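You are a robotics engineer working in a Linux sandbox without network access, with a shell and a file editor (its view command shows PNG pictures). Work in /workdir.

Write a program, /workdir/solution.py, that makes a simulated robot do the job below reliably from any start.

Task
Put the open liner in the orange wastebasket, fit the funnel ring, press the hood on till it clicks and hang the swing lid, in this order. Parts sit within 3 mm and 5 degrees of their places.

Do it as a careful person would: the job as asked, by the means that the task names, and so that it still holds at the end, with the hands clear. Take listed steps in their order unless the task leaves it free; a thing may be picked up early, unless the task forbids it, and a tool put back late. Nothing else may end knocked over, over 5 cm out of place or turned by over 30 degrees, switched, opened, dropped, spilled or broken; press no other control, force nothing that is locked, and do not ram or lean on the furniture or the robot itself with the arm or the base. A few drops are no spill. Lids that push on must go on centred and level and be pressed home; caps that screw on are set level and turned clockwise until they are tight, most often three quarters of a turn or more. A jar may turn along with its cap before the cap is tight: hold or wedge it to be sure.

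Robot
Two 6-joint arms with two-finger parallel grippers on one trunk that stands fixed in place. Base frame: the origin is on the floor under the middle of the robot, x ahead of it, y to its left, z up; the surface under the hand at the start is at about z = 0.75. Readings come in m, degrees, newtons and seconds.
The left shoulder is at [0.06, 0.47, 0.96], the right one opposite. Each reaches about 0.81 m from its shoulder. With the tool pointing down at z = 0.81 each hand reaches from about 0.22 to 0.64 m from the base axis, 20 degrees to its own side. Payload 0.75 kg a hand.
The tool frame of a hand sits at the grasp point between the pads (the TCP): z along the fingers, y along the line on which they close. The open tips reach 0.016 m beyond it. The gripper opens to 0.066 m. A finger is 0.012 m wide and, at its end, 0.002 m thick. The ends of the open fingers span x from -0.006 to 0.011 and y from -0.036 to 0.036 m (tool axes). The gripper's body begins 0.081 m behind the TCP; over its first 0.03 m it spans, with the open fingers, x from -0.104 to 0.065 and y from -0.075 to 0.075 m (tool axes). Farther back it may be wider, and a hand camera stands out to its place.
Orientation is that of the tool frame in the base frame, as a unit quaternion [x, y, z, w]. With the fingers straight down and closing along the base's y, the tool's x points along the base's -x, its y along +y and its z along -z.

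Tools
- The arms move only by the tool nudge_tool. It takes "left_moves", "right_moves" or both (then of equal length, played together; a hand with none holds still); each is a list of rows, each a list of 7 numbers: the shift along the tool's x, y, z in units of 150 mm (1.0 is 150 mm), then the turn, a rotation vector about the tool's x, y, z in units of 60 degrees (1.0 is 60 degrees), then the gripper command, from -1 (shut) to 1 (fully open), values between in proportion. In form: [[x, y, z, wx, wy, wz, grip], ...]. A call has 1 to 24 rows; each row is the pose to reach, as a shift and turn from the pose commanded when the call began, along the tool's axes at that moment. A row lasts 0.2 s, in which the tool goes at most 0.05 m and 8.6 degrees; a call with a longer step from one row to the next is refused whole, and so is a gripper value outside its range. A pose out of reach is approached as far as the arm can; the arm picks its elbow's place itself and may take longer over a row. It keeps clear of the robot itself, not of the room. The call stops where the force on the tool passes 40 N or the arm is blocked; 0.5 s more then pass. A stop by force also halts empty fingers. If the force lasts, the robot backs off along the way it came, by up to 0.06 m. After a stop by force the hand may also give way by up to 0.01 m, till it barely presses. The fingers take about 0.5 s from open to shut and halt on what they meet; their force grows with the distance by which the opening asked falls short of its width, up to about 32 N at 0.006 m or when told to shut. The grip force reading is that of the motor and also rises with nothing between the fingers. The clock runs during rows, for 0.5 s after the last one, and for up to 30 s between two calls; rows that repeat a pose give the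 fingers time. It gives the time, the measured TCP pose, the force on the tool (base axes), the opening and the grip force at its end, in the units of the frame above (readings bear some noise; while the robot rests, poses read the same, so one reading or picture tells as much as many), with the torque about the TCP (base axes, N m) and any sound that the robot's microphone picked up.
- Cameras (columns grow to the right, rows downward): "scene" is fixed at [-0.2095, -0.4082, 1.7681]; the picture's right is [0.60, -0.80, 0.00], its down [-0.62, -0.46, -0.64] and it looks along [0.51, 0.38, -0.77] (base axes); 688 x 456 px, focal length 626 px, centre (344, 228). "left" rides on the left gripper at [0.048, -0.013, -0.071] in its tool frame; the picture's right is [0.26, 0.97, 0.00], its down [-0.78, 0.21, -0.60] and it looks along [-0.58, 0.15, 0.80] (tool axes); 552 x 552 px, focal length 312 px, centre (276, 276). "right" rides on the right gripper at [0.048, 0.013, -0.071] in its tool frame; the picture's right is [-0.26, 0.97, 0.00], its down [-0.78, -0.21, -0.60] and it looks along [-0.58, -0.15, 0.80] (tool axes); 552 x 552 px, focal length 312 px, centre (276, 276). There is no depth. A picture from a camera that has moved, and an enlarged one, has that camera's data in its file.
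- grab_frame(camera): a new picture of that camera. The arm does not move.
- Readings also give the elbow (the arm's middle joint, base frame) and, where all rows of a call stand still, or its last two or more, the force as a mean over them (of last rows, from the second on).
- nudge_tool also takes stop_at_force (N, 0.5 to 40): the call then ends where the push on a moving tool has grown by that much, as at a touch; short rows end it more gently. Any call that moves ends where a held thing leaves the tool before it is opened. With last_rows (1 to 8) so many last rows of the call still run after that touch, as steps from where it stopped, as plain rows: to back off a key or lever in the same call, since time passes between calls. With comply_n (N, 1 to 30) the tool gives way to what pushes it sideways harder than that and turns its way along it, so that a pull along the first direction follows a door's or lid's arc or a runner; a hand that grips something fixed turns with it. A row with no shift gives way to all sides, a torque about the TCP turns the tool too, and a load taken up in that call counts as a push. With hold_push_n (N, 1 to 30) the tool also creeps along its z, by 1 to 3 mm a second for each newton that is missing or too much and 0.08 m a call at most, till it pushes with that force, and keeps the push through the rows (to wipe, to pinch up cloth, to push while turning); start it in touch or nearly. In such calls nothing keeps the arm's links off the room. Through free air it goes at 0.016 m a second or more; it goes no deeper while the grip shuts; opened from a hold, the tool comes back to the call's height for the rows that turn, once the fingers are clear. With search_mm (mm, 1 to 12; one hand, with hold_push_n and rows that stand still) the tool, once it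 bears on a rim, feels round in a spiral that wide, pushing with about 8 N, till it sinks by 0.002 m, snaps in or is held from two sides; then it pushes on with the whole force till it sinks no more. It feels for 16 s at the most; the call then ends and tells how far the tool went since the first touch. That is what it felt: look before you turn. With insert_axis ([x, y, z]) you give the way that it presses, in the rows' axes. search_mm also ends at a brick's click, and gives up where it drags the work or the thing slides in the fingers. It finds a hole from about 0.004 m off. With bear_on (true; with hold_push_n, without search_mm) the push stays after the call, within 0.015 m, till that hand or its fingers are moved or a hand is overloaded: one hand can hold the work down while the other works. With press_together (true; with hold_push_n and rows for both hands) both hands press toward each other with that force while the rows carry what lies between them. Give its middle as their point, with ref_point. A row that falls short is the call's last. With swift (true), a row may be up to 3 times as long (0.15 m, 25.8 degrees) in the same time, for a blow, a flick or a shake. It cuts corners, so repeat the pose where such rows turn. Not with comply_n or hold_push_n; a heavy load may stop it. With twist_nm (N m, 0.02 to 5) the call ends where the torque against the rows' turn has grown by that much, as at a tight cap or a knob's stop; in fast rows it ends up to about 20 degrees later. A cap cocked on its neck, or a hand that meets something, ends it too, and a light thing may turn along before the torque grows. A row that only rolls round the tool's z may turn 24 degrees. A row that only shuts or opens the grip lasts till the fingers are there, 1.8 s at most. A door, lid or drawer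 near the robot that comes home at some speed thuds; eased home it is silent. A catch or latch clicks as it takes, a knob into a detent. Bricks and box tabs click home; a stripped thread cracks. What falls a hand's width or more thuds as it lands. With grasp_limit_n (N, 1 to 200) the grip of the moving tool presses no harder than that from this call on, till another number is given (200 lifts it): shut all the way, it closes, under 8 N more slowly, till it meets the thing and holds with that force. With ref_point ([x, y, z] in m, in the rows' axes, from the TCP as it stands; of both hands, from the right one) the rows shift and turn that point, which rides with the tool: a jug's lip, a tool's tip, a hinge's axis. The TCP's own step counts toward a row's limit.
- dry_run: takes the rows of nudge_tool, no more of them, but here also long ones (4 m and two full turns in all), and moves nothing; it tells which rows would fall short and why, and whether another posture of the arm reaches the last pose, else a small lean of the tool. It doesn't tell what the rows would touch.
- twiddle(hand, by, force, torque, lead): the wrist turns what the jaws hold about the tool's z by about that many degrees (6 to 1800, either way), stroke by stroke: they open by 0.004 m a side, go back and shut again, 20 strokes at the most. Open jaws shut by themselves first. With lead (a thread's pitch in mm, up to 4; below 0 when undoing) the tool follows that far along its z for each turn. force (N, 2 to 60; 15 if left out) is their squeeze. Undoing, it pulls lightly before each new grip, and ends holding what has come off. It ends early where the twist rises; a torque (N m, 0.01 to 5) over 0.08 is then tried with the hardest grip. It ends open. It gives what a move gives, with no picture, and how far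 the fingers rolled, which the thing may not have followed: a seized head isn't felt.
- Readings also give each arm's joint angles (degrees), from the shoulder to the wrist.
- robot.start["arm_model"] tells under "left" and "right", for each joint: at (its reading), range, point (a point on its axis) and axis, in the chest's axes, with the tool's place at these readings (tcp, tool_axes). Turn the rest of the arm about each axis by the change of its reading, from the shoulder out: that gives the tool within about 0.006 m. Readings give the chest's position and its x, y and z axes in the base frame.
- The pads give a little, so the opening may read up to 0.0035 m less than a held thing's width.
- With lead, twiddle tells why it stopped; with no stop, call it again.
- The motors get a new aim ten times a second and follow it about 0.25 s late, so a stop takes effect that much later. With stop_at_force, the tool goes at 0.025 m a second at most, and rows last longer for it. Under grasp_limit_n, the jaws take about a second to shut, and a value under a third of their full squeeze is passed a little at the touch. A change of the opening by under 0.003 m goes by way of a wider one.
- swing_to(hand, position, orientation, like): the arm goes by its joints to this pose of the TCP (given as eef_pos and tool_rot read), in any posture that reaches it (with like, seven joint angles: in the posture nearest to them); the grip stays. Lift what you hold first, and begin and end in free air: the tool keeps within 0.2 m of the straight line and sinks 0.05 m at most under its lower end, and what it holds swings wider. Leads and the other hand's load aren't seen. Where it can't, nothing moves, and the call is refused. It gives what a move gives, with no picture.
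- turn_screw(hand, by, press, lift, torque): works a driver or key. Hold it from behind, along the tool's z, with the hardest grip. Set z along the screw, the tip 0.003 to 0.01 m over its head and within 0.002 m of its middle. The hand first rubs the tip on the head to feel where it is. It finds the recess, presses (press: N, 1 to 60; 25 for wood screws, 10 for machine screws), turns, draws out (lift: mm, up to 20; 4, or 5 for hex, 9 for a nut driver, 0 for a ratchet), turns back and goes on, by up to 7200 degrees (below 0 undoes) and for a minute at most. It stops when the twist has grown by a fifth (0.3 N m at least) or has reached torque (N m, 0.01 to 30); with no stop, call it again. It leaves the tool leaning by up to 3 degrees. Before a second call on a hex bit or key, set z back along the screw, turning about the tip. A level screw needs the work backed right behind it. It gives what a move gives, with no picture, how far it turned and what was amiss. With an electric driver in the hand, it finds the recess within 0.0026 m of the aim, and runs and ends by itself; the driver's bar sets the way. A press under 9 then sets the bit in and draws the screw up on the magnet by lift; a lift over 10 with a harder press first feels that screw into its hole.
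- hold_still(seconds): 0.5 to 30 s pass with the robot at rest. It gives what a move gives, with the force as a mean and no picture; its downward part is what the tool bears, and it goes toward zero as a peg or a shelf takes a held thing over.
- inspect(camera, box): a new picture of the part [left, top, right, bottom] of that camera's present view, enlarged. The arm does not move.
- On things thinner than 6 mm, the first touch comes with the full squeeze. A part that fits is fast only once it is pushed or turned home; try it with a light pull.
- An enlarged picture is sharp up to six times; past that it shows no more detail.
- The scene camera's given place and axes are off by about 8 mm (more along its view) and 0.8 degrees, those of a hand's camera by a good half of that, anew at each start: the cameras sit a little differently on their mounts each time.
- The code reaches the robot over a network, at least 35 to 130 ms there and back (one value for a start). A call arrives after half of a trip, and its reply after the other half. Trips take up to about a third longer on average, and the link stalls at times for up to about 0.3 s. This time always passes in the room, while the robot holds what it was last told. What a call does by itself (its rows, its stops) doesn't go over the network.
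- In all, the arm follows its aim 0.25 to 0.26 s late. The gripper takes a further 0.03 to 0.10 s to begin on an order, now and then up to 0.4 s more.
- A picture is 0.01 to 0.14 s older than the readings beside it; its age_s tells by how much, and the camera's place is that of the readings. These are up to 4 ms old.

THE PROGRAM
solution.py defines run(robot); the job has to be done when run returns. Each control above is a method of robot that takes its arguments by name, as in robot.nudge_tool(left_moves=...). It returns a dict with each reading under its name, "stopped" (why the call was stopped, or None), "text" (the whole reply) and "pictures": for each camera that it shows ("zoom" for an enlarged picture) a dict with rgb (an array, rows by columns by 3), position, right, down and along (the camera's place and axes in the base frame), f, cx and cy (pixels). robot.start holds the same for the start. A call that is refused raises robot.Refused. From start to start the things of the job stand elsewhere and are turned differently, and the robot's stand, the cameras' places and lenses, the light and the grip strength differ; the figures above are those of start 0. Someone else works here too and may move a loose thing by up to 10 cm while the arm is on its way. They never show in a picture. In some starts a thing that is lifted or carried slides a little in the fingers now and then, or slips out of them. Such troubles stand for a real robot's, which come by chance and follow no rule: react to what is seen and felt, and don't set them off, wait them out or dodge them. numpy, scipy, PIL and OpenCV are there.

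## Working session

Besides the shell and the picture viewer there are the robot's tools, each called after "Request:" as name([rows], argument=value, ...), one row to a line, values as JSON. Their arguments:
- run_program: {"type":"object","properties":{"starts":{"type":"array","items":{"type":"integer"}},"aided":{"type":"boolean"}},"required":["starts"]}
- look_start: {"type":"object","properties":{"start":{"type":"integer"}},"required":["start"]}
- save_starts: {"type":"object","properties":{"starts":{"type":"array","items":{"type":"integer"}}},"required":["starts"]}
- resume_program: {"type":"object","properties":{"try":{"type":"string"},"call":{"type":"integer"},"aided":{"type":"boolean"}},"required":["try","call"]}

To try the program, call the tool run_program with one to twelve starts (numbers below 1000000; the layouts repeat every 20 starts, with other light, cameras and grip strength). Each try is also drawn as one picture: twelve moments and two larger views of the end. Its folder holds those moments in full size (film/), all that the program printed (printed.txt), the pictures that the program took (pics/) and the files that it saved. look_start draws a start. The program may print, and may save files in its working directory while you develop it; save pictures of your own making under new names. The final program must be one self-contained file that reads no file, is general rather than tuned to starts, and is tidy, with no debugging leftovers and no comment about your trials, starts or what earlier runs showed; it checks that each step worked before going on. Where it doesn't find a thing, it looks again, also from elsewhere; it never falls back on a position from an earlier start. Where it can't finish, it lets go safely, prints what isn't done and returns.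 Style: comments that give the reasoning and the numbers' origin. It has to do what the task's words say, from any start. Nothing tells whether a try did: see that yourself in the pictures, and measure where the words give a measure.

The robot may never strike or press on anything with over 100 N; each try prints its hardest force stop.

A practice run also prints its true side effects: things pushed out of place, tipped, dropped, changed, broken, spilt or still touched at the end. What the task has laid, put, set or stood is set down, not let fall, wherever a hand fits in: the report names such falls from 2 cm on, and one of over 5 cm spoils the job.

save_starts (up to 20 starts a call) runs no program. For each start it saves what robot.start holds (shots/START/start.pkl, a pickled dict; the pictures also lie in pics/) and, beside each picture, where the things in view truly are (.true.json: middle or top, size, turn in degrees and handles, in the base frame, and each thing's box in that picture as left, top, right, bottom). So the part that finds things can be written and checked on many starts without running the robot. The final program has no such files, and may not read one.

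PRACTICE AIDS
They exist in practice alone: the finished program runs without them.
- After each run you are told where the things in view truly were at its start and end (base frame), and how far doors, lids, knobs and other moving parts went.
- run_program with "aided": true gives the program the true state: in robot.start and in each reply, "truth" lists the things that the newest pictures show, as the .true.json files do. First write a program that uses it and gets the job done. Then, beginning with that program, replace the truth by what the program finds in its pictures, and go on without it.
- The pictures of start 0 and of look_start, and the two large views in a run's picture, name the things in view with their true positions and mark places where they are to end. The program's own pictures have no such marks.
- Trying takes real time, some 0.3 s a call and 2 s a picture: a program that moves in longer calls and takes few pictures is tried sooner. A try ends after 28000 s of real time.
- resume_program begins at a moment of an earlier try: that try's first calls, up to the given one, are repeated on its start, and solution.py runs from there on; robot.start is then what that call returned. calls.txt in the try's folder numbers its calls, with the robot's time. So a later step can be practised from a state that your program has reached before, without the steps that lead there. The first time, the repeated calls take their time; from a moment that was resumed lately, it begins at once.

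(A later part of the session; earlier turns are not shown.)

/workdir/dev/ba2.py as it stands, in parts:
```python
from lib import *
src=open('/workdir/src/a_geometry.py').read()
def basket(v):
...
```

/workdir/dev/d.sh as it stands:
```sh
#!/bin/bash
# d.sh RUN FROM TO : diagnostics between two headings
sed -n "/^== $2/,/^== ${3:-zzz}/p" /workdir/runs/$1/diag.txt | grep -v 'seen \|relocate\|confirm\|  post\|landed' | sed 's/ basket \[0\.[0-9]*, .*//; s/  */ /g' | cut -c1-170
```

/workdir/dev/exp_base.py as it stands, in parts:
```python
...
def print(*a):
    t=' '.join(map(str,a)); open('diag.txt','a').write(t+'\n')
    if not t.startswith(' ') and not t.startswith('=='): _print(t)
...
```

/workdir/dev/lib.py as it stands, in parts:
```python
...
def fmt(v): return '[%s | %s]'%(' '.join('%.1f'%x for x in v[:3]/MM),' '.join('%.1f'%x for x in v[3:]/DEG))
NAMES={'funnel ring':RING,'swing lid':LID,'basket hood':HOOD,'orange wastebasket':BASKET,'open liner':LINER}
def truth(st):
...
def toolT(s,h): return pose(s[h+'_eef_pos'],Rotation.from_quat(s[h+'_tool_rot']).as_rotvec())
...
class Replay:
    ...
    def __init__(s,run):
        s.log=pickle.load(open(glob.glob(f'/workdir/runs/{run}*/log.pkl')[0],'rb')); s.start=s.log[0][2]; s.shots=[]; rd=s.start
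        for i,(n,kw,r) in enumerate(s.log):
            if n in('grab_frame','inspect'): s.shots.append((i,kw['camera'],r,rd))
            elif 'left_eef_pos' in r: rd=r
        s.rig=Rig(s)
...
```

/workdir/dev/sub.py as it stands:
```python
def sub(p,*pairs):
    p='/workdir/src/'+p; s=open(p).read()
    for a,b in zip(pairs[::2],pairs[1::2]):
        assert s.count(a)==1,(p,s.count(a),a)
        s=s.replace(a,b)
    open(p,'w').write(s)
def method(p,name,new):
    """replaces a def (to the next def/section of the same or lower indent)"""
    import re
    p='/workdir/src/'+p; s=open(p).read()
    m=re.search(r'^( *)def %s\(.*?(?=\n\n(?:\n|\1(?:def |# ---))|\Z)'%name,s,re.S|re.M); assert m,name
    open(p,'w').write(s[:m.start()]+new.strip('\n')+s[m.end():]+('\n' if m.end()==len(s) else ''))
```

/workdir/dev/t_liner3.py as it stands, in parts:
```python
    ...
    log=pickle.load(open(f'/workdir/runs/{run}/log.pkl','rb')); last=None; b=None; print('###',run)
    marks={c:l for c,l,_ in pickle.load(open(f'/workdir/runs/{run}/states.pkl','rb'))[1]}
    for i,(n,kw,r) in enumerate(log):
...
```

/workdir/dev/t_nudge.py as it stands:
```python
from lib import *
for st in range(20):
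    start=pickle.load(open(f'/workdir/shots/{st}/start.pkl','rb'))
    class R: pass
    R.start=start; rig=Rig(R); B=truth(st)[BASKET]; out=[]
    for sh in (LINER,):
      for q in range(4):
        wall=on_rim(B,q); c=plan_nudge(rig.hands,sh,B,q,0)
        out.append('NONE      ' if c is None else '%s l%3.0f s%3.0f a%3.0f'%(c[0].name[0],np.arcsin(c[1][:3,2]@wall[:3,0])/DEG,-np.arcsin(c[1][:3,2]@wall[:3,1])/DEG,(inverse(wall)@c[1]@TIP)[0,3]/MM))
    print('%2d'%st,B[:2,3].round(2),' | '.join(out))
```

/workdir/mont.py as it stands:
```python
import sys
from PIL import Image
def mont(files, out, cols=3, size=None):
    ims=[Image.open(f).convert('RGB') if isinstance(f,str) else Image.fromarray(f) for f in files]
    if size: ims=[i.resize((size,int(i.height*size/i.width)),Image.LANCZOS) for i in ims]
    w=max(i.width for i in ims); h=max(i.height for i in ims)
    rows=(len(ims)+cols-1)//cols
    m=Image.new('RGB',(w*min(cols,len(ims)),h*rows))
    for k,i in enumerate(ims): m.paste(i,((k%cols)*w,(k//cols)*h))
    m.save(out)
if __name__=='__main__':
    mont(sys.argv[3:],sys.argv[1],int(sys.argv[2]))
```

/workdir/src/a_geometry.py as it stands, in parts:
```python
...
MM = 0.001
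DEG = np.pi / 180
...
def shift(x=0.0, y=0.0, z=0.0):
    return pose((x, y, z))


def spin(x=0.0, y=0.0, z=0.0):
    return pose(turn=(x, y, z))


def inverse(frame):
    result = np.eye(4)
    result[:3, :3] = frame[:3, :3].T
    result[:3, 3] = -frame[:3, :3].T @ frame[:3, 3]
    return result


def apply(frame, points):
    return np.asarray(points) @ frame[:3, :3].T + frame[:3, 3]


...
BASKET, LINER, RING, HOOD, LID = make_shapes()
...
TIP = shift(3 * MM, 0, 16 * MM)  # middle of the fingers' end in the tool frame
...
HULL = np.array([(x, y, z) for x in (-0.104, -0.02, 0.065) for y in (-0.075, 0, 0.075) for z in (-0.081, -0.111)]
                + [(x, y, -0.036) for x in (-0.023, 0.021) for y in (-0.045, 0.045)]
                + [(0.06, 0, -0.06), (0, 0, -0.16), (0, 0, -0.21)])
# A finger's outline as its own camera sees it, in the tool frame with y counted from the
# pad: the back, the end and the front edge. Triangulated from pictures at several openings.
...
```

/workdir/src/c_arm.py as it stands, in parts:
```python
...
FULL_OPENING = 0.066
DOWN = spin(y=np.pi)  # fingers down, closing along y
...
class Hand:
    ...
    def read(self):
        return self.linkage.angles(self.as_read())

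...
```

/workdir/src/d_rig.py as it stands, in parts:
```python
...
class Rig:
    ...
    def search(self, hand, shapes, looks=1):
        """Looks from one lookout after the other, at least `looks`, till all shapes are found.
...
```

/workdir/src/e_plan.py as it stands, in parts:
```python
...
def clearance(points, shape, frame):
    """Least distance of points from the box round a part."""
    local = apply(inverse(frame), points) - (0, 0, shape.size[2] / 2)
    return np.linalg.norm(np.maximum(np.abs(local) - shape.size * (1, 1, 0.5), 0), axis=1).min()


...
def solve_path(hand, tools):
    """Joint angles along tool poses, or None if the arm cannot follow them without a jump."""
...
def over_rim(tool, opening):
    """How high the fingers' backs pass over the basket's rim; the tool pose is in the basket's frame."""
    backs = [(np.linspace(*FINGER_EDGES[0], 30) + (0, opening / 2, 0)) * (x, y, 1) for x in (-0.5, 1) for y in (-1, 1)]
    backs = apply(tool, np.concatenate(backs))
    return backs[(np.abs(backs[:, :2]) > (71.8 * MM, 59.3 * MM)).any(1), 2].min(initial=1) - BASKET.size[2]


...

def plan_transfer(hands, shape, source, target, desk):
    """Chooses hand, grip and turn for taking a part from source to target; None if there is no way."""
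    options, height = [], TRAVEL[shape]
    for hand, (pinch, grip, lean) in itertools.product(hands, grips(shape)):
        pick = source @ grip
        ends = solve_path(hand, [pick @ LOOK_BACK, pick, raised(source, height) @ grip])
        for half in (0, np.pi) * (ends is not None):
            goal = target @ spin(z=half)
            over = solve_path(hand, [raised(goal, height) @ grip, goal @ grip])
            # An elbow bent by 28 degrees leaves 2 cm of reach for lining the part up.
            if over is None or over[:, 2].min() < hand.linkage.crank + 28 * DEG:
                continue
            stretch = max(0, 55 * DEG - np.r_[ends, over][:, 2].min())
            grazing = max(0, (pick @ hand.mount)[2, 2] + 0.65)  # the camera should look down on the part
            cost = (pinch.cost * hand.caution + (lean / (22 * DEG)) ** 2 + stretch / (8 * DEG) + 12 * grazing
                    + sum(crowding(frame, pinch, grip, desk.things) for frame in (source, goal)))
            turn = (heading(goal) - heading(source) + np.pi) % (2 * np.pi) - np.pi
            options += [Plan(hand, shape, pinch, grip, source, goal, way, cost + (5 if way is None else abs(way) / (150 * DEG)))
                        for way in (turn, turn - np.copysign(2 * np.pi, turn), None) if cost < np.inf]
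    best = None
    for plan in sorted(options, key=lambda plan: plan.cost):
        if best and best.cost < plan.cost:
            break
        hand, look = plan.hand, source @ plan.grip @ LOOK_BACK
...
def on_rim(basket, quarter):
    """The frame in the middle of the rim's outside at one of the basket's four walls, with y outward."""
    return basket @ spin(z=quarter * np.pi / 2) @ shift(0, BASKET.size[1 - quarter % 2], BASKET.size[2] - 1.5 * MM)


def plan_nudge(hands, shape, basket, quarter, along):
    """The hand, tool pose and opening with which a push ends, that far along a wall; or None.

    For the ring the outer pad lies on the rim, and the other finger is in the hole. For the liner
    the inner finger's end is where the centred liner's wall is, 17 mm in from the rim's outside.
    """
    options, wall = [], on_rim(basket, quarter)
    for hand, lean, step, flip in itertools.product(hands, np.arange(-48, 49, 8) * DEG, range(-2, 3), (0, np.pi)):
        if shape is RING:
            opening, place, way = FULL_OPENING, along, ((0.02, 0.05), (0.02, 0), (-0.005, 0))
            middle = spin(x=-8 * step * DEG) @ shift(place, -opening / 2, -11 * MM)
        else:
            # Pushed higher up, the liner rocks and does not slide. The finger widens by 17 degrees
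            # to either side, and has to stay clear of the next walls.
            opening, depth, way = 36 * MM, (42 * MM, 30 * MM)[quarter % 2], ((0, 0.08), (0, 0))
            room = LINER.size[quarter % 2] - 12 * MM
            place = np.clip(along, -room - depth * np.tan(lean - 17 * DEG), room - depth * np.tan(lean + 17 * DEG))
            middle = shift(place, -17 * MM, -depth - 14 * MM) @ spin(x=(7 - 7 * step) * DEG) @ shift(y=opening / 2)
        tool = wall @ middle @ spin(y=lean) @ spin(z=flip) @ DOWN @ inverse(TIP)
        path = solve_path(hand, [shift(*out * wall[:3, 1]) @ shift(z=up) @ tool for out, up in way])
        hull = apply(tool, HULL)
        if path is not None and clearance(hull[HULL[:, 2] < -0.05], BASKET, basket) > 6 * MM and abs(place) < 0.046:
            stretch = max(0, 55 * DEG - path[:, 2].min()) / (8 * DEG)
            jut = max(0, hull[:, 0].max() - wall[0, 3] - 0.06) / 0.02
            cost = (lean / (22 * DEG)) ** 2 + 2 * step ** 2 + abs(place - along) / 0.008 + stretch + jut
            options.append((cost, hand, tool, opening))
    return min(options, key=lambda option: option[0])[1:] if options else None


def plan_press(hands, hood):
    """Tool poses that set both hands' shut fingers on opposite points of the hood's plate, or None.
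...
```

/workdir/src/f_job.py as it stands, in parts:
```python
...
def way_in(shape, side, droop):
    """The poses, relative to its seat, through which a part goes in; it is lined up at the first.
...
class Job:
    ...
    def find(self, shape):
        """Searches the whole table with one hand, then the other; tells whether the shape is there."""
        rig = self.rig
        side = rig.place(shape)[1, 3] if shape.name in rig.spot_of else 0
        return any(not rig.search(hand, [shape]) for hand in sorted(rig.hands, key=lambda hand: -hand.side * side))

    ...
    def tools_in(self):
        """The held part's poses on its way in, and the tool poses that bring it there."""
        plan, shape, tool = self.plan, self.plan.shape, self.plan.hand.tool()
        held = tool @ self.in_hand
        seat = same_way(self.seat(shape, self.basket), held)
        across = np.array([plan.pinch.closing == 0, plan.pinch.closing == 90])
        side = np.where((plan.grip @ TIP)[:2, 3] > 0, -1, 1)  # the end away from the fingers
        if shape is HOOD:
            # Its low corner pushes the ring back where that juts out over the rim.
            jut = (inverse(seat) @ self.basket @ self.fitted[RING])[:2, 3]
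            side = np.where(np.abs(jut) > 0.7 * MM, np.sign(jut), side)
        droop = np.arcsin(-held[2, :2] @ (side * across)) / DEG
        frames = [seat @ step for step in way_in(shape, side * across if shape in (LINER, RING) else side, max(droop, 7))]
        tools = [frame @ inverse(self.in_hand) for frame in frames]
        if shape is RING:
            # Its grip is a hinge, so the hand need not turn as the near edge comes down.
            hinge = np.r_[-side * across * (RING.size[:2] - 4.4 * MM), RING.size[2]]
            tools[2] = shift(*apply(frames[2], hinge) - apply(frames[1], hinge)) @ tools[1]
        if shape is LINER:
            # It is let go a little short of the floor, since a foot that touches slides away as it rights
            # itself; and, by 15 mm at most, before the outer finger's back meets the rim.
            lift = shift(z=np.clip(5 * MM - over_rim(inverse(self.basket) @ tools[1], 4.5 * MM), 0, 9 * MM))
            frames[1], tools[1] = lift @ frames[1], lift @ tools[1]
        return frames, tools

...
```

```bash
cd /workdir; cat runs/037_start125/diag.txt
```

```text
resumed ('033_start125', 94) 0.00
  @ 94 inspect
  fit 1 of 1 1.00/108 0.99/176 cam [0.9 0.9 0.2 | 0.2 -0.1 -0.1] basket [-1.5 2.7 -0.0 | 0.0 0.0 0.4]
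  tint 1.00
  sits [3.5 -5.9 0.0 | -0.0 -0.0 -1.0]
   TRUE liner [  3.8  -6.2 -13. ] yaw  tilt  0 0.886 basket [0.462, -0.069, 0.825] 133.0
== push 0 0.004 0.015 right [3.8 0.9 -53.8 | 7.0 16.0 1.0]
  confirm 0.81/192 [0.1 0.6 -0.2 | 0.3 -0.1 0.0]
  -- in [ 3.8 -6.2] yaw -1.6 0.886 [0.462, -0.069, 0.825] 0
  -- pushed [5.3 2.7] yaw 1.4 0.886 [0.462, -0.069, 0.825] 0
  -- out [5.1 2.6] yaw 1.4 0.886 [0.462, -0.069, 0.825] 0
== push 2 0.004 0.015 left [-0.5 0.9 -53.8 | 6.8 -32.0 -2.0]
  confirm 0.78/91 [-1.4 -2.6 3.0 | 0.5 0.1 0.4]
  confirm 0.75/101 [-9.5 -4.9 -0.4 | -0.1 -0.3 1.1]
  -- in [6.1 2.9] yaw 1.3 0.886 [0.465, -0.071, 0.825] 0
  -- pushed [ 6.1 -2.1] yaw 1.0 0.886 [0.465, -0.071, 0.825] 0
  -- out [ 6.1 -2.1] yaw 1.0 0.886 [0.465, -0.071, 0.825] 0
== push 1 0.002 0.015 right [-6.2 0.9 -41.8 | -37.1 10.7 -174.3]
  confirm 0.74/103 [-1.3 -0.0 0.7 | 0.1 -0.3 -0.8]
  confirm 0.77/103 [-2.4 1.0 1.1 | 0.3 0.1 -1.6]
  -- in [ 6.1 -2.1] yaw 1.0 0.886 [0.465, -0.071, 0.825] 0
  -- pushed [ 0.6 -3.9] yaw -1.3 0.886 [0.465, -0.071, 0.825] 0
  -- out [ 0.7 -4.1] yaw -1.3 0.886 [0.465, -0.071, 0.825] 0
== push 3 0.002 0.015 right [6.2 1.0 -44.0 | -37.4 0.0 176.1]
  confirm 0.63/174 [1.6 -0.4 -0.1 | 0.1 0.2 -0.7]
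  confirm 0.91/166 [-4.3 -1.0 0.1 | -0.3 -0.1 -1.3]
  -- in [ 0.7 -4.1] yaw -1.3 0.886 [0.465, -0.071, 0.825] 0
  -- pushed [ 0.9 -4.2] yaw -1.1 0.886 [0.465, -0.071, 0.825] 0
  -- out [ 0.9 -4.2] yaw -1.1 0.886 [0.465, -0.071, 0.825] 0
== push 0 0.004 0 right [3.8 0.9 -53.8 | 7.0 16.0 1.0]
  confirm 0.80/204 [-1.5 0.5 -2.0 | 0.6 -0.4 -1.1]
  confirm 0.84/197 [-3.5 2.8 -0.8 | 1.5 -0.2 -1.5]
  -- in [ 0.9 -4.2] yaw -1.1 0.886 [0.465, -0.071, 0.825] 0
  -- pushed [0.6 3.2] yaw -0.3 0.886 [0.465, -0.071, 0.825] 0
  -- out [0.7 2.6] yaw -0.5 0.886 [0.465, -0.071, 0.825] 0
== push 2 0.004 0 left [-0.5 0.9 -53.8 | 6.8 -32.0 -2.0]
  confirm 0.75/100 [-2.0 -2.4 5.0 | 0.3 0.1 0.3]
  confirm 0.79/112 [-10.7 -5.5 1.1 | -0.0 -0.1 -0.4]
  -- in [1.3 2.8] yaw -1.1 0.886 [0.471, -0.077, 0.825] 0
  -- pushed [ 0.3 -3.8] yaw 0.3 0.886 [0.471, -0.077, 0.825] 0
  -- out [ 0.3 -3.8] yaw 0.3 0.886 [0.471, -0.077, 0.825] 0
== push 1 0.002 0 right [-6.2 0.9 -41.8 | -37.1 10.7 -174.3]
  confirm 0.75/105 [-1.9 0.4 -0.0 | -0.2 -0.8 -0.5]
  confirm 0.92/106 [-11.9 3.1 2.5 | -0.3 0.7 -3.5]
  -- in [ 0.3 -3.8] yaw 0.3 0.886 [0.471, -0.077, 0.825] 0
  -- pushed [ 0.1 -4. ] yaw 0.3 0.886 [0.471, -0.077, 0.825] 0
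  -- out [ 0.1 -4. ] yaw 0.3 0.886 [0.471, -0.077, 0.825] 0
== push 3 0.002 0 right [6.2 1.0 -44.0 | -37.4 0.0 176.1]
  confirm 0.57/174 [-1.8 -1.4 -1.2 | 0.3 -0.2 -1.4]
  confirm 0.76/158 [-12.9 -1.0 0.3 | 0.2 -0.1 -3.6]
  -- in [ 0.1 -4. ] yaw 0.3 0.886 [0.471, -0.077, 0.825] 0
  -- pushed [ 0.4 -4.2] yaw 0.3 0.887 [0.471, -0.077, 0.825] 0
  -- out [ 0.3 -3.8] yaw 0.3 0.886 [0.471, -0.077, 0.825] 0
  @ 301 inspect
  fit 1 of 1 0.99/108 0.98/166 cam [-4.7 4.9 1.4 | 0.6 -0.1 -2.2] basket [-1.7 1.2 -0.0 | 0.3 -0.1 -2.0]
  tint 0.99
  sits [1.2 -5.4 0.0 | -0.3 0.1 1.0]
   TRUE liner [  0.4  -4.2 -13. ] yaw  tilt  0 0.886 basket [0.471, -0.077, 0.825] 129.0
cpu 7
```

```bash
cd /workdir/dev && cat > t_land.py <<'E'
from lib import *
import re
for run in sys.argv[1:]:
  for path in sorted(glob.glob(f'/workdir/runs/{run}*')):
    try: log=pickle.load(open(path+'/log.pkl','rb')); marks=[(c,l) for c,l,_ in pickle.load(open(path+'/states.pkl','rb'))[1]]
    except Exception: continue
    txt=open(path+'/diag.txt').read(); m=re.search(r"== liner (\[.*\])",txt)
    if not m: continue
    ins=[c for c,l in marks if l=='insert'][0]; rel=[c for c,l in marks if l=='release' and c>ins][0]; b=None
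    def st(i):
        T={t['name']:t for t in log[i][2].get('truth',[])}; t=T.get('open liner'); b=T.get('orange wastebasket')
        if not t or not b: return None
        R=spin(z=-b['yaw']*DEG)[:3,:3]; c=(np.array(t['corners'])-b['centre'])@R.T/MM
        return R@np.subtract(t['centre'],b['centre'])/MM+(0,0,13),R,b,t['top_z']
    a=st(rel); z=st(rel+4) or st(rel+3)
    if not a or not z: print(path,'?'); continue
    h='left' if m.group(1).split("'")[-2][0]=='l' else 'right'
    tip=a[1]@(apply(toolT(log[rel][2],h),TIP[:3,3])-a[2]['centre'])/MM; ax=0 if re.search(r' 60,',m.group(1).split("'")[-2]) else 1
    s=np.sign(tip[:2]); f=lambda v:(v[:2]*s)[[ax,1-ax]].round(1)
    miss=re.findall(r'miss (\[.*\])',txt[:txt.find('sits')])[-1]
    print(path[-12:],m.group(1).split("'")[-2],'pre',f(a[0]),'up %.0f'%a[0][2],a[3],'post',f(z[0]),'move',f(z[0]-a[0]),miss)
E
python3 t_land.py 031 032 033 035
```

```text
033_start125 l 30,46/0 l40 t 999 c22 pre [-8.4  1.7] up 10 0.898 post [-6.2  3.8] move [2.2 2. ] [-1.6 1.4 1.3 | 0.1 0.8 0.1]
033_start128 l 45,46/0 l 8 t -26 c4 pre [-0. -0.] up 6 0.894 post [-1.3 -0.6] move [-1.3 -0.6] [0.0 2.5 -2.3 | 0.2 -0.4 -0.3]
033_start130 l -45,46/0 l 8 t-123 c5 pre [-3.6  0.4] up 8 0.898 post [-0.5  0.9] move [3.1 0.5] [2.2 1.1 1.0 | -0.7 0.5 0.8]
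033_start131 l 48,46/0 l 0 t  11 c1 pre [-1.7  2.7] up 8 0.896 post [1.  4.4] move [2.7 1.7] [0.1 1.0 0.2 | 0.6 -0.2 -0.1]
035_start126 l 30,46/0 l40 t  18 c17 pre [-2.6  1.2] up 17 0.905 post [3.2 5.5] move [5.8 4.4] [0.7 -1.4 -0.2 | -0.6 0.1 -0.1]
035_start133 r -42,46/0 l16 t -82 c9 pre [-6.1  0.2] up 5 0.894 post [-3.1 -0.4] move [ 2.9 -0.6] [-0.5 0.5 -0.1 | -0.4 1.4 -0.8]
035_start137 l 60,-29/0 l16 t 107 c10 pre [-5.1 -0.7] up 9 0.898 post [-1.6  1.6] move [3.5 2.2] [1.0 3.4 1.7 | 1.5 0.8 0.2]
035_start145 l 30,46/0 l40 t 999 c22 pre [-3.4  2.3] up 9 0.897 post [3.7 3.3] move [7.1 1. ] [0.4 0.9 -0.6 | 0.7 0.3 1.7]
```

```bash
cd /workdir/dev && cat > ed.py <<'E'
from sub import *
method('e_plan.py','plan_nudge','''
def plan_nudge(hands, shape, basket, quarter, along):
    """The hand, tool pose and opening with which a push ends, that far along a wall; or None.

    For the ring the outer pad lies on the rim, and the other finger is in the hole. For the liner
    the inner finger's end is where the centred liner's wall is, 17 mm in from the rim's outside.
    """
    options, wall = [], on_rim(basket, quarter)
    for hand, lean, step, flip, less in itertools.product(
            hands, np.arange(-48, 49, 8) * DEG, range(-2, 3), (0, np.pi), (0, 6 * MM, 12 * MM)):
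        if shape is RING:
            opening, place, way = FULL_OPENING, along, ((0.02, 0.05), (0.02, 0), (-0.005, 0))
            middle = spin(x=-8 * step * DEG) @ shift(place, -opening / 2, -11 * MM)
        else:
            # Pushed higher up, the liner rocks and does not slide. The finger widens by 17 degrees
            # to either side, and has to stay clear of the next walls.
            opening, depth, way = 36 * MM, (42 * MM, 30 * MM)[quarter % 2] - less, ((0, 0.08), (0, 0))
            room = LINER.size[quarter % 2] - 12 * MM
            place = np.clip(along, -room - depth * np.tan(lean - 17 * DEG), room - depth * np.tan(lean + 17 * DEG))
            middle = shift(place, -17 * MM, -depth - 14 * MM) @ spin(x=(7 - 7 * step) * DEG) @ shift(y=opening / 2)
        tool = wall @ middle @ spin(y=lean) @ spin(z=flip) @ DOWN @ inverse(TIP)
        if clearance(apply(tool, UNDERSIDE), BASKET, basket) < 11 * MM:
            continue
        path = solve_path(hand, [shift(*out * wall[:3, 1]) @ shift(z=up) @ tool for out, up in way])
        if path is not None:
            jut = max(0, apply(tool, HULL)[:, 0].max() - wall[0, 3] - 0.06)
            cost = awkwardness(hand, tool, lean, path) + 2 * step ** 2 + (abs(place - along) + 3 * less) / 0.008 + jut / 0.02
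            options.append((cost, hand, tool, opening))
    return min(options, key=lambda option: option[0])[1:] if options else None
''')
sub('e_plan.py','''            stretch = max(0, 55 * DEG - np.r_[ends, over][:, 2].min())
            grazing = max(0, (pick @ hand.mount)[2, 2] + 0.65)  # the camera should look down on the part
            cost = (pinch.cost * hand.caution + (lean / (22 * DEG)) ** 2 + stretch / (8 * DEG) + 12 * grazing
''','''            cost = (pinch.cost * hand.caution + awkwardness(hand, pick, lean, np.r_[ends, over])
''','''def plan_transfer(''','''def awkwardness(hand, tool, lean, path):
    """Cost of a leaning hand, of an arm that is nearly stretched, and of a camera that does not look down."""
    stretch, grazing = max(0, 55 * DEG - path[:, 2].min()), max(0, (tool @ hand.mount)[2, 2] + 0.65)
    return (lean / (22 * DEG)) ** 2 + stretch / (8 * DEG) + 12 * grazing


def plan_transfer(''')
sub('a_geometry.py','''# A finger's outline as''','''# More closely set points on what faces the work: the fingers' rail, the body and the camera's front.
UNDERSIDE = np.concatenate([np.linspace((x0, side * y, z0), (x1, side * y, z1), 8) for side in (-1, 0, 1) for x0, x1, y, z0, z1 in (
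    (-34, 21, 75, -72, -72), (-104, -34, 30, -81, -81), (30, 66, 32, -84, -57))]) * MM
# A finger's outline as''')
sub('f_job.py','''            lift = shift(z=np.clip(5 * MM - over_rim(inverse(self.basket) @ tools[1], 4.5 * MM), 0, 9 * MM))
''','''            lift = shift(z=np.clip(5 * MM - over_rim(inverse(self.basket) @ tools[1], 4.5 * MM), 0, 9 * MM))
''','''        frames = [seat @ step for step in way_in(shape, side * across if shape in (LINER, RING) else side, max(droop, 7))]
''','''        if shape is LINER:  # let go, it settles about 2 mm toward the pinched corner
            seat = seat @ shift(*2 * MM * side * ~across)
        frames = [seat @ step for step in way_in(shape, side * across if shape in (LINER, RING) else side, max(droop, 7))]
''')
E
python3 ed.py && sed -i "s/a%3.0f'%(/a%3.0f d%2.0f g%.1f'%(/; s/\[0,3\]\/MM))/[0,3]\/MM,-(inverse(wall)@c[1]@TIP)[2,3]\/MM,(c[1]@c[0].mount)[2,2]))/" t_nudge.py && python3 t_nudge.py
```

```text
 0 [0.4  0.02] l l  8 s -7 a  0 d54 g-0.9 | l l -0 s -7 a -0 d42 g-0.8 | l l -8 s -7 a -0 d54 g-0.9 | r l -8 s -7 a -0 d42 g-0.9
 1 [0.4  0.03] r l  0 s -0 a -0 d56 g-0.8 | r l-16 s -7 a  0 d42 g-0.9 | l l 16 s -0 a -0 d56 g-0.9 | l l 16 s -7 a -0 d42 g-0.9
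 2 [ 0.44 -0.03] r l-16 s -7 a -0 d48 g-0.9 | l l 24 s -6 a  0 d42 g-1.0 | r l  8 s -7 a  0 d54 g-0.9 | r l -8 s -7 a -0 d42 g-0.9
 3 [ 0.48 -0.1 ] r l -8 s -7 a -0 d54 g-0.9 | r l-24 s -6 a -0 d42 g-1.0 | r l 16 s -7 a  0 d48 g-0.9 | r l  8 s -7 a  0 d42 g-0.8
 4 [ 0.43 -0.06] r l -8 s -7 a  0 d54 g-0.9 | r l-16 s -7 a -0 d42 g-0.9 | r l  8 s -7 a -0 d54 g-0.9 | r l -0 s -7 a  0 d42 g-0.8
 5 [ 0.46 -0.07] r l -8 s -7 a  0 d54 g-0.9 | r l-16 s -7 a  0 d42 g-0.6 | r l -0 s-21 a  0 d38 g-0.7 | r l 16 s -0 a  0 d44 g-0.9
 6 [0.57 0.01] l l-24 s  0 a -0 d50 g-1.0 | r l-32 s  0 a  0 d44 g-1.0 | NONE       | l l 32 s -0 a -0 d44 g-1.0
 7 [ 0.39 -0.1 ] r l -0 s -7 a -0 d54 g-0.8 | r l  8 s -7 a  0 d42 g-0.8 | r l  0 s -7 a -0 d54 g-0.8 | r l -8 s -7 a -0 d42 g-0.9
 8 [0.42 0.03] r l-16 s -7 a  0 d48 g-0.9 | l l  8 s -7 a  0 d42 g-0.9 | l l -0 s -7 a -0 d54 g-0.8 | l l-24 s -6 a -0 d42 g-0.9
 9 [0.42 0.02] l l  8 s -7 a  0 d54 g-0.9 | l l -8 s -7 a  0 d42 g-0.7 | r l-16 s -0 a  0 d56 g-0.9 | r l-24 s -6 a  0 d42 g-1.0
10 [ 0.38 -0.  ] r l -8 s -7 a  0 d54 g-0.9 | r l-16 s -7 a  0 d42 g-0.6 | l l  8 s -7 a -0 d54 g-0.9 | l l -0 s -7 a  0 d42 g-0.8
11 [0.4  0.05] l l -8 s -7 a -0 d54 g-0.9 | r l-16 s -7 a  0 d42 g-0.9 | l l  8 s -7 a  0 d54 g-0.9 | l l  8 s -7 a  0 d42 g-0.9
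12 [ 0.34 -0.09] r l  8 s -7 a  0 d54 g-0.9 | r l  0 s -7 a  0 d42 g-0.8 | r l -8 s -7 a -0 d54 g-0.9 | r l -0 s -7 a -0 d42 g-0.8
13 [ 0.4 -0.1] r l -8 s -7 a  0 d54 g-0.9 | r l -8 s -7 a -0 d42 g-0.7 | r l  8 s -7 a  0 d54 g-0.8 | r l  0 s -7 a  0 d42 g-0.8
14 [0.45 0.01] l l  8 s -7 a  0 d54 g-0.9 | l l-16 s -7 a  0 d42 g-0.9 | r l-16 s -0 a  0 d56 g-0.9 | l l 24 s -6 a  0 d42 g-1.0
15 [ 0.4 -0.1] r l -8 s -7 a  0 d54 g-0.9 | r l -8 s -7 a -0 d42 g-0.9 | r l  8 s -7 a  0 d54 g-0.9 | r l  8 s -7 a  0 d42 g-0.9
16 [0.32 0.03] l l  8 s -7 a -0 d54 g-0.9 | l l-16 s -7 a  0 d42 g-0.9 | l l  0 s -7 a  0 d54 g-0.8 | l l 16 s -7 a -0 d42 g-0.9
17 [0.5  0.05] l l 16 s -0 a -0 d56 g-0.9 | l l-16 s -7 a -0 d42 g-0.9 | r l-24 s  0 a -0 d50 g-1.0 | l l 24 s -6 a -0 d42 g-1.0
18 [ 0.49 -0.04] r l -8 s -7 a  0 d54 g-0.9 | r l-24 s -6 a  0 d42 g-1.0 | l l 24 s  0 a  0 d50 g-1.0 | r l 16 s -7 a  0 d42 g-0.9
19 [ 0.34 -0.06] r l -8 s -7 a -0 d54 g-0.9 | l l 16 s -7 a  0 d42 g-0.9 | r l  8 s -7 a -0 d54 g-0.9 | r l -8 s -7 a -0 d42 g-0.9
```

```bash
cd /workdir && dev/d.sh 035_start137 'swing lid'; dev/d.sh 035_start126 hood 'swing lid' | head -60; grep -n -B6 -A12 Trouble runs/035_start137/diag.txt | cut -c1-150
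```

```text
== swing lid ['l 0,0/0 l24 t 19 c7'] 677.7
 @ 345 pick
 width 0.0428 26.8
 @ 358 insert
 fit 1 of 1 0.94/143 0.82/413 0.92/165 0.81/459 0.96/136 1.00/54 cam [-3.2 -4.3 4.0 | 0.0 -0.1 0.6] basket [-0.0 0.1 0.0 | -0.0 -0.0 0.1]
 tint 1.00
 in hand [3.5 -2.1 -4.7 | 0.1 0.1 -0.8] at [6.4 0.7 56.2 | 0.6 -0.6 -1.4] 0.0428
 TRUE swing lid [ 5.4 0.2 162. ] yaw -2.0 tilt 1 0 
 miss [13.3 0.7 30.5 | 0.6 -6.6 -1.4]
 fit 1 of 1 0.88/168 0.81/405 0.93/151 0.83/349 0.84/140 0.93/138 cam [-1.6 -4.9 4.2 | -0.2 -0.4 0.5] basket [0.0 0.1 0.0 | -0.0 0.0 -0.0]
 tint 1.00
 in hand [3.4 -2.1 -9.4 | 0.7 0.4 -0.3] at [-10.2 0.1 21.0 | 0.6 6.3 0.6] 0.0428
 TRUE swing lid [ -8.2 0.9 126. ] yaw 0.0 tilt 6 0 
 miss [0.4 0.1 -6.2 | 0.5 0.3 0.6]
 fit 1 of 1 0.83/149 0.82/343 0.72/163 0.80/414 0.93/138 0.92/140 cam [-1.7 -3.0 4.2 | 0.2 -0.4 0.6] basket [0.0 0.0 0.0 | 0.0 0.0 0.0]
 tint 1.00
 in hand [2.4 -1.2 -9.7 | 0.5 0.2 -0.5] at [-11.0 0.7 26.6 | -0.2 5.7 -0.4] 0.0428
 TRUE swing lid [ -8.2 0.9 133. ] yaw 0.0 tilt 6 0 
 miss [-1.0 0.7 -0.7 | -0.2 -0.3 -0.4]
 fit 1 of 1 0.85/129 0.83/427 0.94/109 0.77/375 0.86/132 0.81/155 cam [-0.3 -4.6 4.7 | -0.2 -0.5 0.3] basket [-0.3 0.5 0.0 | 0.1 0.0 -0.1]
 tint 1.00
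 in hand [2.1 -1.7 -9.7 | 0.6 0.5 -0.3] at [1.7 -2.3 6.2 | -0.5 -0.2 0.2] 0.0428
 TRUE swing lid [ 1.5 -1.6 112. ] yaw 0.0 tilt 0 0 
 went in [0.5 -2.3 5.2 | -0.5 -0.2 0.2] highest 5.8 [-0.3, -0.3, 0.7]
 fit 1 of 1 0.95/153 0.80/350 0.91/168 0.86/425 0.93/140 0.86/133 cam [-2.6 -3.6 4.2 | -0.0 -0.3 0.5] basket [0.4 0.1 0.0 | -0.1 0.0 0.1]
 tint 1.00
 in hand [3.6 -1.0 -9.3 | 0.6 0.4 -0.2] at [-7.8 -0.8 37.5 | 0.0 6.1 0.5] 0.0428
 TRUE swing lid [ -5.4 -0.2 143. ] yaw 0.0 tilt 6 0 
 miss [1.1 -0.8 10.5 | 0.0 0.1 0.5]
 fit 1 of 1 0.89/168 0.86/423 0.93/151 0.82/343 0.85/140 0.94/138 cam [-1.7 -3.9 4.0 | -0.1 -0.4 0.6] basket [-0.0 0.0 0.0 | -0.0 -0.0 -0.1]
 tint 1.00
 in hand [3.2 -1.2 -9.2 | 0.7 0.6 -0.4] at [-10.4 -0.5 26.6 | 0.3 6.1 -0.2] 0.0428
 TRUE swing lid [ -7.6 -0.4 132. ] yaw 0.0 tilt 6 0 
 miss [-0.3 -0.5 -0.6 | 0.3 0.1 -0.2]
 fit 1 of 1 0.96/118 0.80/372 0.80/143 0.82/428 0.92/132 0.72/158 cam [-2.2 -3.5 4.5 | 0.2 -0.1 0.7] basket [1.4 0.8 0.0 | -0.0 -0.0 -1.3]
 tint 1.00
 in hand [2.7 -1.6 -9.6 | 0.7 0.4 -0.4] at [1.4 -1.9 8.2 | -0.3 -0.5 1.3] 0.0428
 TRUE swing lid [ 0.6 -1.3 114. ] yaw 2.0 tilt 1 0 
 went in [0.2 -1.9 7.2 | -0.3 -0.5 1.3] highest 8.0 [-8.1, 7.0, -2.7]
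 fit 1 of 1 0.92/167 0.86/424 0.94/153 0.79/345 0.87/140 0.84/139 cam [-1.9 -4.2 4.1 | -0.1 -0.3 0.5] basket [0.2 0.3 -0.0 | -0.0 -0.0 0.0]
 tint 1.00
 in hand [3.0 -1.5 -9.5 | 0.8 0.5 -0.3] at [-10.1 -0.5 36.8 | 0.4 5.9 1.3] 0.0428
 TRUE swing lid [ -7.6 -0.7 142. ] yaw 2.0 tilt 6 0 
 miss [-1.1 -0.5 9.5 | 0.3 -0.1 1.3]
 fit 1 of 1 0.93/152 0.81/343 0.82/168 0.83/422 0.85/140 0.91/138 cam [-2.0 -3.4 4.0 | 0.1 -0.4 0.6] basket [0.1 -0.1 0.0 | 0.0 0.0 0.0]
 tint 1.00
 in hand [3.2 -1.2 -9.2 | 0.6 0.3 -0.4] at [-9.9 0.4 28.0 | -0.2 5.9 -0.2] 0.0428
 TRUE swing lid [ -7.3 0.3 134. ] yaw 0.0 tilt 6 0 
 miss [0.0 0.4 0.8 | -0.2 -0.1 -0.2]
 fit 1 of 1 0.85/97 0.84/441 0.98/86 0.78/380 0.75/120 0.77/155 cam [-4.7 -6.3 1.1 | -1.2 -0.1 0.7] basket [0.0 0.1 -0.0 | 0.1 -0.1 -0.4]
 tint 1.00
 in hand [3.9 -1.7 -9.6 | 0.8 -0.2 -0.4] at [3.3 -0.5 1.5 | 0.0 -0.7 0.2] 0.0428
 TRUE swing lid [ 1.9 -0.6 107. ] yaw 0.0 tilt 0 0 
 went in [2.1 -0.5 0.5 | 0.0 -0.7 0.2] highest 1.4 [4.5, -4.2, 2.1]
 @ 443 release
 @ 447 inspect
 fit 1 of 1 0.94/156 0.80/406 0.84/115 0.86/455 cam [-0.6 -0.2 -0.1 | 0.0 -0.1 -0.1] basket [0.6 0.2 -0.0 | 0.0 -0.1 -0.0]
 tint 0.98
 sits [0.7 -0.5 1.0 | 0.3 0.2 0.1]
 TRUE swing lid [ 2.2 0.3 106. ] yaw 0.0 tilt 0 0 
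Done.
cpu 99
== hood ['r 61,0/0 l 0 t 5 c0', 'r 61,0/0 l40 t 30 c4'] 341.2
 @ 174 pick
 width 0.0045 33.5
 @ 191 release
 @ 207 pick
 width 0.0045 33.3
 @ 222 insert
 fit 1 of 1 0.72/436 0.74/384 0.83/476 0.93/314 0.83/225 0.85/189 cam [-6.7 5.6 0.8 | 0.8 0.4 -0.6] basket [0.0 -0.1 -0.0 | -0.0 0.1 0.0]
 tint 0.75
 in hand [6.7 3.8 -3.9 | -0.4 0.7 0.5] at [6.8 4.4 53.5 | -0.5 0.0 0.4] 0.0045
 TRUE hood [ 3.2 3.1 143. ] yaw 0.0 tilt 1 0 
 miss [-4.9 16.5 19.2 | -5.3 -4.0 0.4]
 fit 11 of 9 0.64/492 0.37/325 0.58/435 0.76/295 0.37/211 0.25/160 cam [2.0 5.9 4.8 | -1.2 -1.4 0.7] basket [0.1 -0.2 -0.2 | 0.1 -0.0 0.0]
 tint 0.67
 in hand [2.4 6.0 -15.5 | -1.1 0.8 1.0] at [4.7 -8.2 28.7 | 3.7 3.8 0.0] 0.0045
 TRUE hood [ 6.9 -13.2 128. ] yaw 0.0 tilt 5 0 
 miss [-5.4 1.9 -4.6 | -1.1 -0.2 0.0]
Trouble: a pose is out of the right hand's reach.
 @ 239 take_stock
 @ 244 release
 @ 280 inspect
 fit 5 of 3 0.21/417 0.94/228 0.33/475 0.73/229 cam [0.3 4.9 -0.2 | 0.0 -0.2 0.4] basket [-1.4 1.2 0.0 | -0.0 -0.1 -0.0]
 tint 0.09
== hood ['r 61,0/0 l40 t 30 c4'] 625.0
 @ 306 pick
 width 0.0045 33.1
 @ 321 insert
 fit 1 of 1 0.80/476 0.75/412 0.82/474 0.96/338 0.88/226 0.86/182 cam [-7.1 4.4 0.4 | 0.8 0.6 -0.5] basket [-0.0 -0.0 -0.0 | 0.0 0.1 0.0]
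 tint 0.74
 in hand [6.6 1.5 -2.1 | 0.1 0.4 0.6] at [8.3 1.5 56.9 | -0.2 -0.3 0.6] 0.0045
 TRUE hood [ 4.4 0.5 146. ] yaw 0.0 tilt 1 0 
 miss [-3.8 13.9 23.0 | -5.0 -4.2 0.6]
 fit 3 of 1 0.77/492 0.87/321 0.69/428 0.76/297 0.91/228 0.87/189 cam [-6.2 5.3 0.3 | 0.9 0.5 -0.5] basket [-0.1 -0.0 -0.0 | -0.0 0.0 -0.0]
 tint 0.74
 in hand [6.1 2.1 -2.3 | -0.1 0.4 0.6] at [9.3 -9.5 27.4 | 5.2 4.5 0.1] 0.0045
 TRUE hood [ 8.2 -12.6 117. ] yaw 0.0 tilt 7 0 
 miss [-0.7 0.5 -5.4 | 0.4 0.5 0.1]
 fit 3 of 1 0.71/431 0.74/312 0.76/493 0.88/342 0.80/205 0.92/181 cam [-6.2 5.6 0.1 | 0.9 0.6 -0.4] basket [-0.1 0.1 -0.0 | -0.0 0.1 -0.1]
 tint 0.74
 in hand [5.7 2.1 -5.3 | 0.1 0.8 0.4] at [9.9 -10.1 31.8 | 4.9 4.3 -0.1] 0.0045
 TRUE hood [ 7.9 -13.5 121. ] yaw 0.0 tilt 6 0 
 miss [-0.4 0.3 -0.9 | 0.2 0.2 -0.2]
 fit 2 of 2 0.77/443 0.67/216 0.86/441 0.60/182 0.67/210 0.42/84 cam [-0.7 0.7 -2.3 | -0.5 -0.2 -1.3] basket [-1.7 2.3 -0.1 | -0.2 0.0 2.1]
 tint 0.74
 in hand [5.7 0.6 -5.3 | 0.4 0.9 0.1] at [2.6 -1.4 4.8 | 0.3 0.0 -2.1] 0.0045
 TRUE hood [-0.9 0.3 94. ] yaw 0.0 tilt 1 0 
 went in [4.6 -3.4 -0.2 | 0.3 0.0 -2.1] highest 0.1 [5.9, 4.8, -0.5]
 @ 353 release
 @ 357 inspect
 fit 1 of 1 0.88/477 0.52/184 0.74/463 0.94/193 cam [0.4 -0.6 -0.7 | -0.2 0.0 -0.3] basket [1.9 -0.4 -0.1 | -0.1 0.3 -1.1]
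 tint 0.80
 sits [1.0 -1.7 2.8 | 0.4 0.3 -1.1]
 TRUE hood [ 0. 0. 92.] yaw 0.0 tilt 0 0 
 @ 364 press
 press [55.0 -57.0 18.0 | 34.7 33.8 83.7] [-55.0 57.0 18.0 | -16.7 19.9 138.2]
 push 0.0 [0.9, -0.4, 3.2] [4.3, 4.8, 2.1] [ 2.5 -0.9 9.9] [1.9 0.5 5.5]
 TRUE hood [ 0. 0. 92.] yaw 0.0 tilt 0 0 
 push 0.25 [-4.3, 2.3, 1.8] [2.1, 2.1, 2.5] [ 2.1 -0.1 6. ] [1.5 0.2 4.1]
 TRUE hood [ 0. 0. 92.] yaw 0.0 tilt 0 0 
 push 0.5 [-3.4, 1.3, 2.9] [0.2, -0.1, 4.1] [ 2.8 -0.3 5.6] [ 0.9 -0.5 3.4]
63-  post [-205.  245.  384.]
64-  @ 119 pick
65-  relocate 0.95/339 [1.1 -0.1 -0.0 | -0.0 0.0 0.0]
66-  seen right funnel ring 4 [-0.0 -0.4 -2.8 | 0.1 0.5 0.0]
67-  confirm 0.32/260 [-1.2 0.7 0.3 | -0.5 -0.5 1.1]
68-  confirm 0.32/275 [-0.7 -10.8 0.4 | -0.1 -0.4 1.9]
69:Trouble: the funnel ring is not where it was.
70-  @ 124 take_stock
71-  seen right funnel ring 7 [-0.0 0.0 1.1 | -0.2 0.3 -0.0]
72-  seen left wastebasket 6 [0.5 -0.2 -2.4 | 0.3 -0.0 0.1]
73-== funnel ring ['r 60,0/40 l 8 t -55 c3'] 279.7
74-  relocate 0.86/322 [-1.3 0.7 0.0 | 0.0 0.0 -0.4]
75-  seen left wastebasket 6 [-3.1 0.1 0.8 | -0.2 0.4 -0.3]
76-  post [ 20. 232. 393.]
77-  relocate 0.96/326 [-0.6 2.5 -0.0 | -0.0 -0.0 -0.0]
78-  seen left wastebasket 6 [2.0 1.3 1.1 | -0.2 -0.5 -0.1]
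79-  post [-309.  216.  424.]
80-  @ 144 pick
81-  relocate 0.86/371 [1.3 0.4 0.0 | 0.0 0.0 0.2]
```

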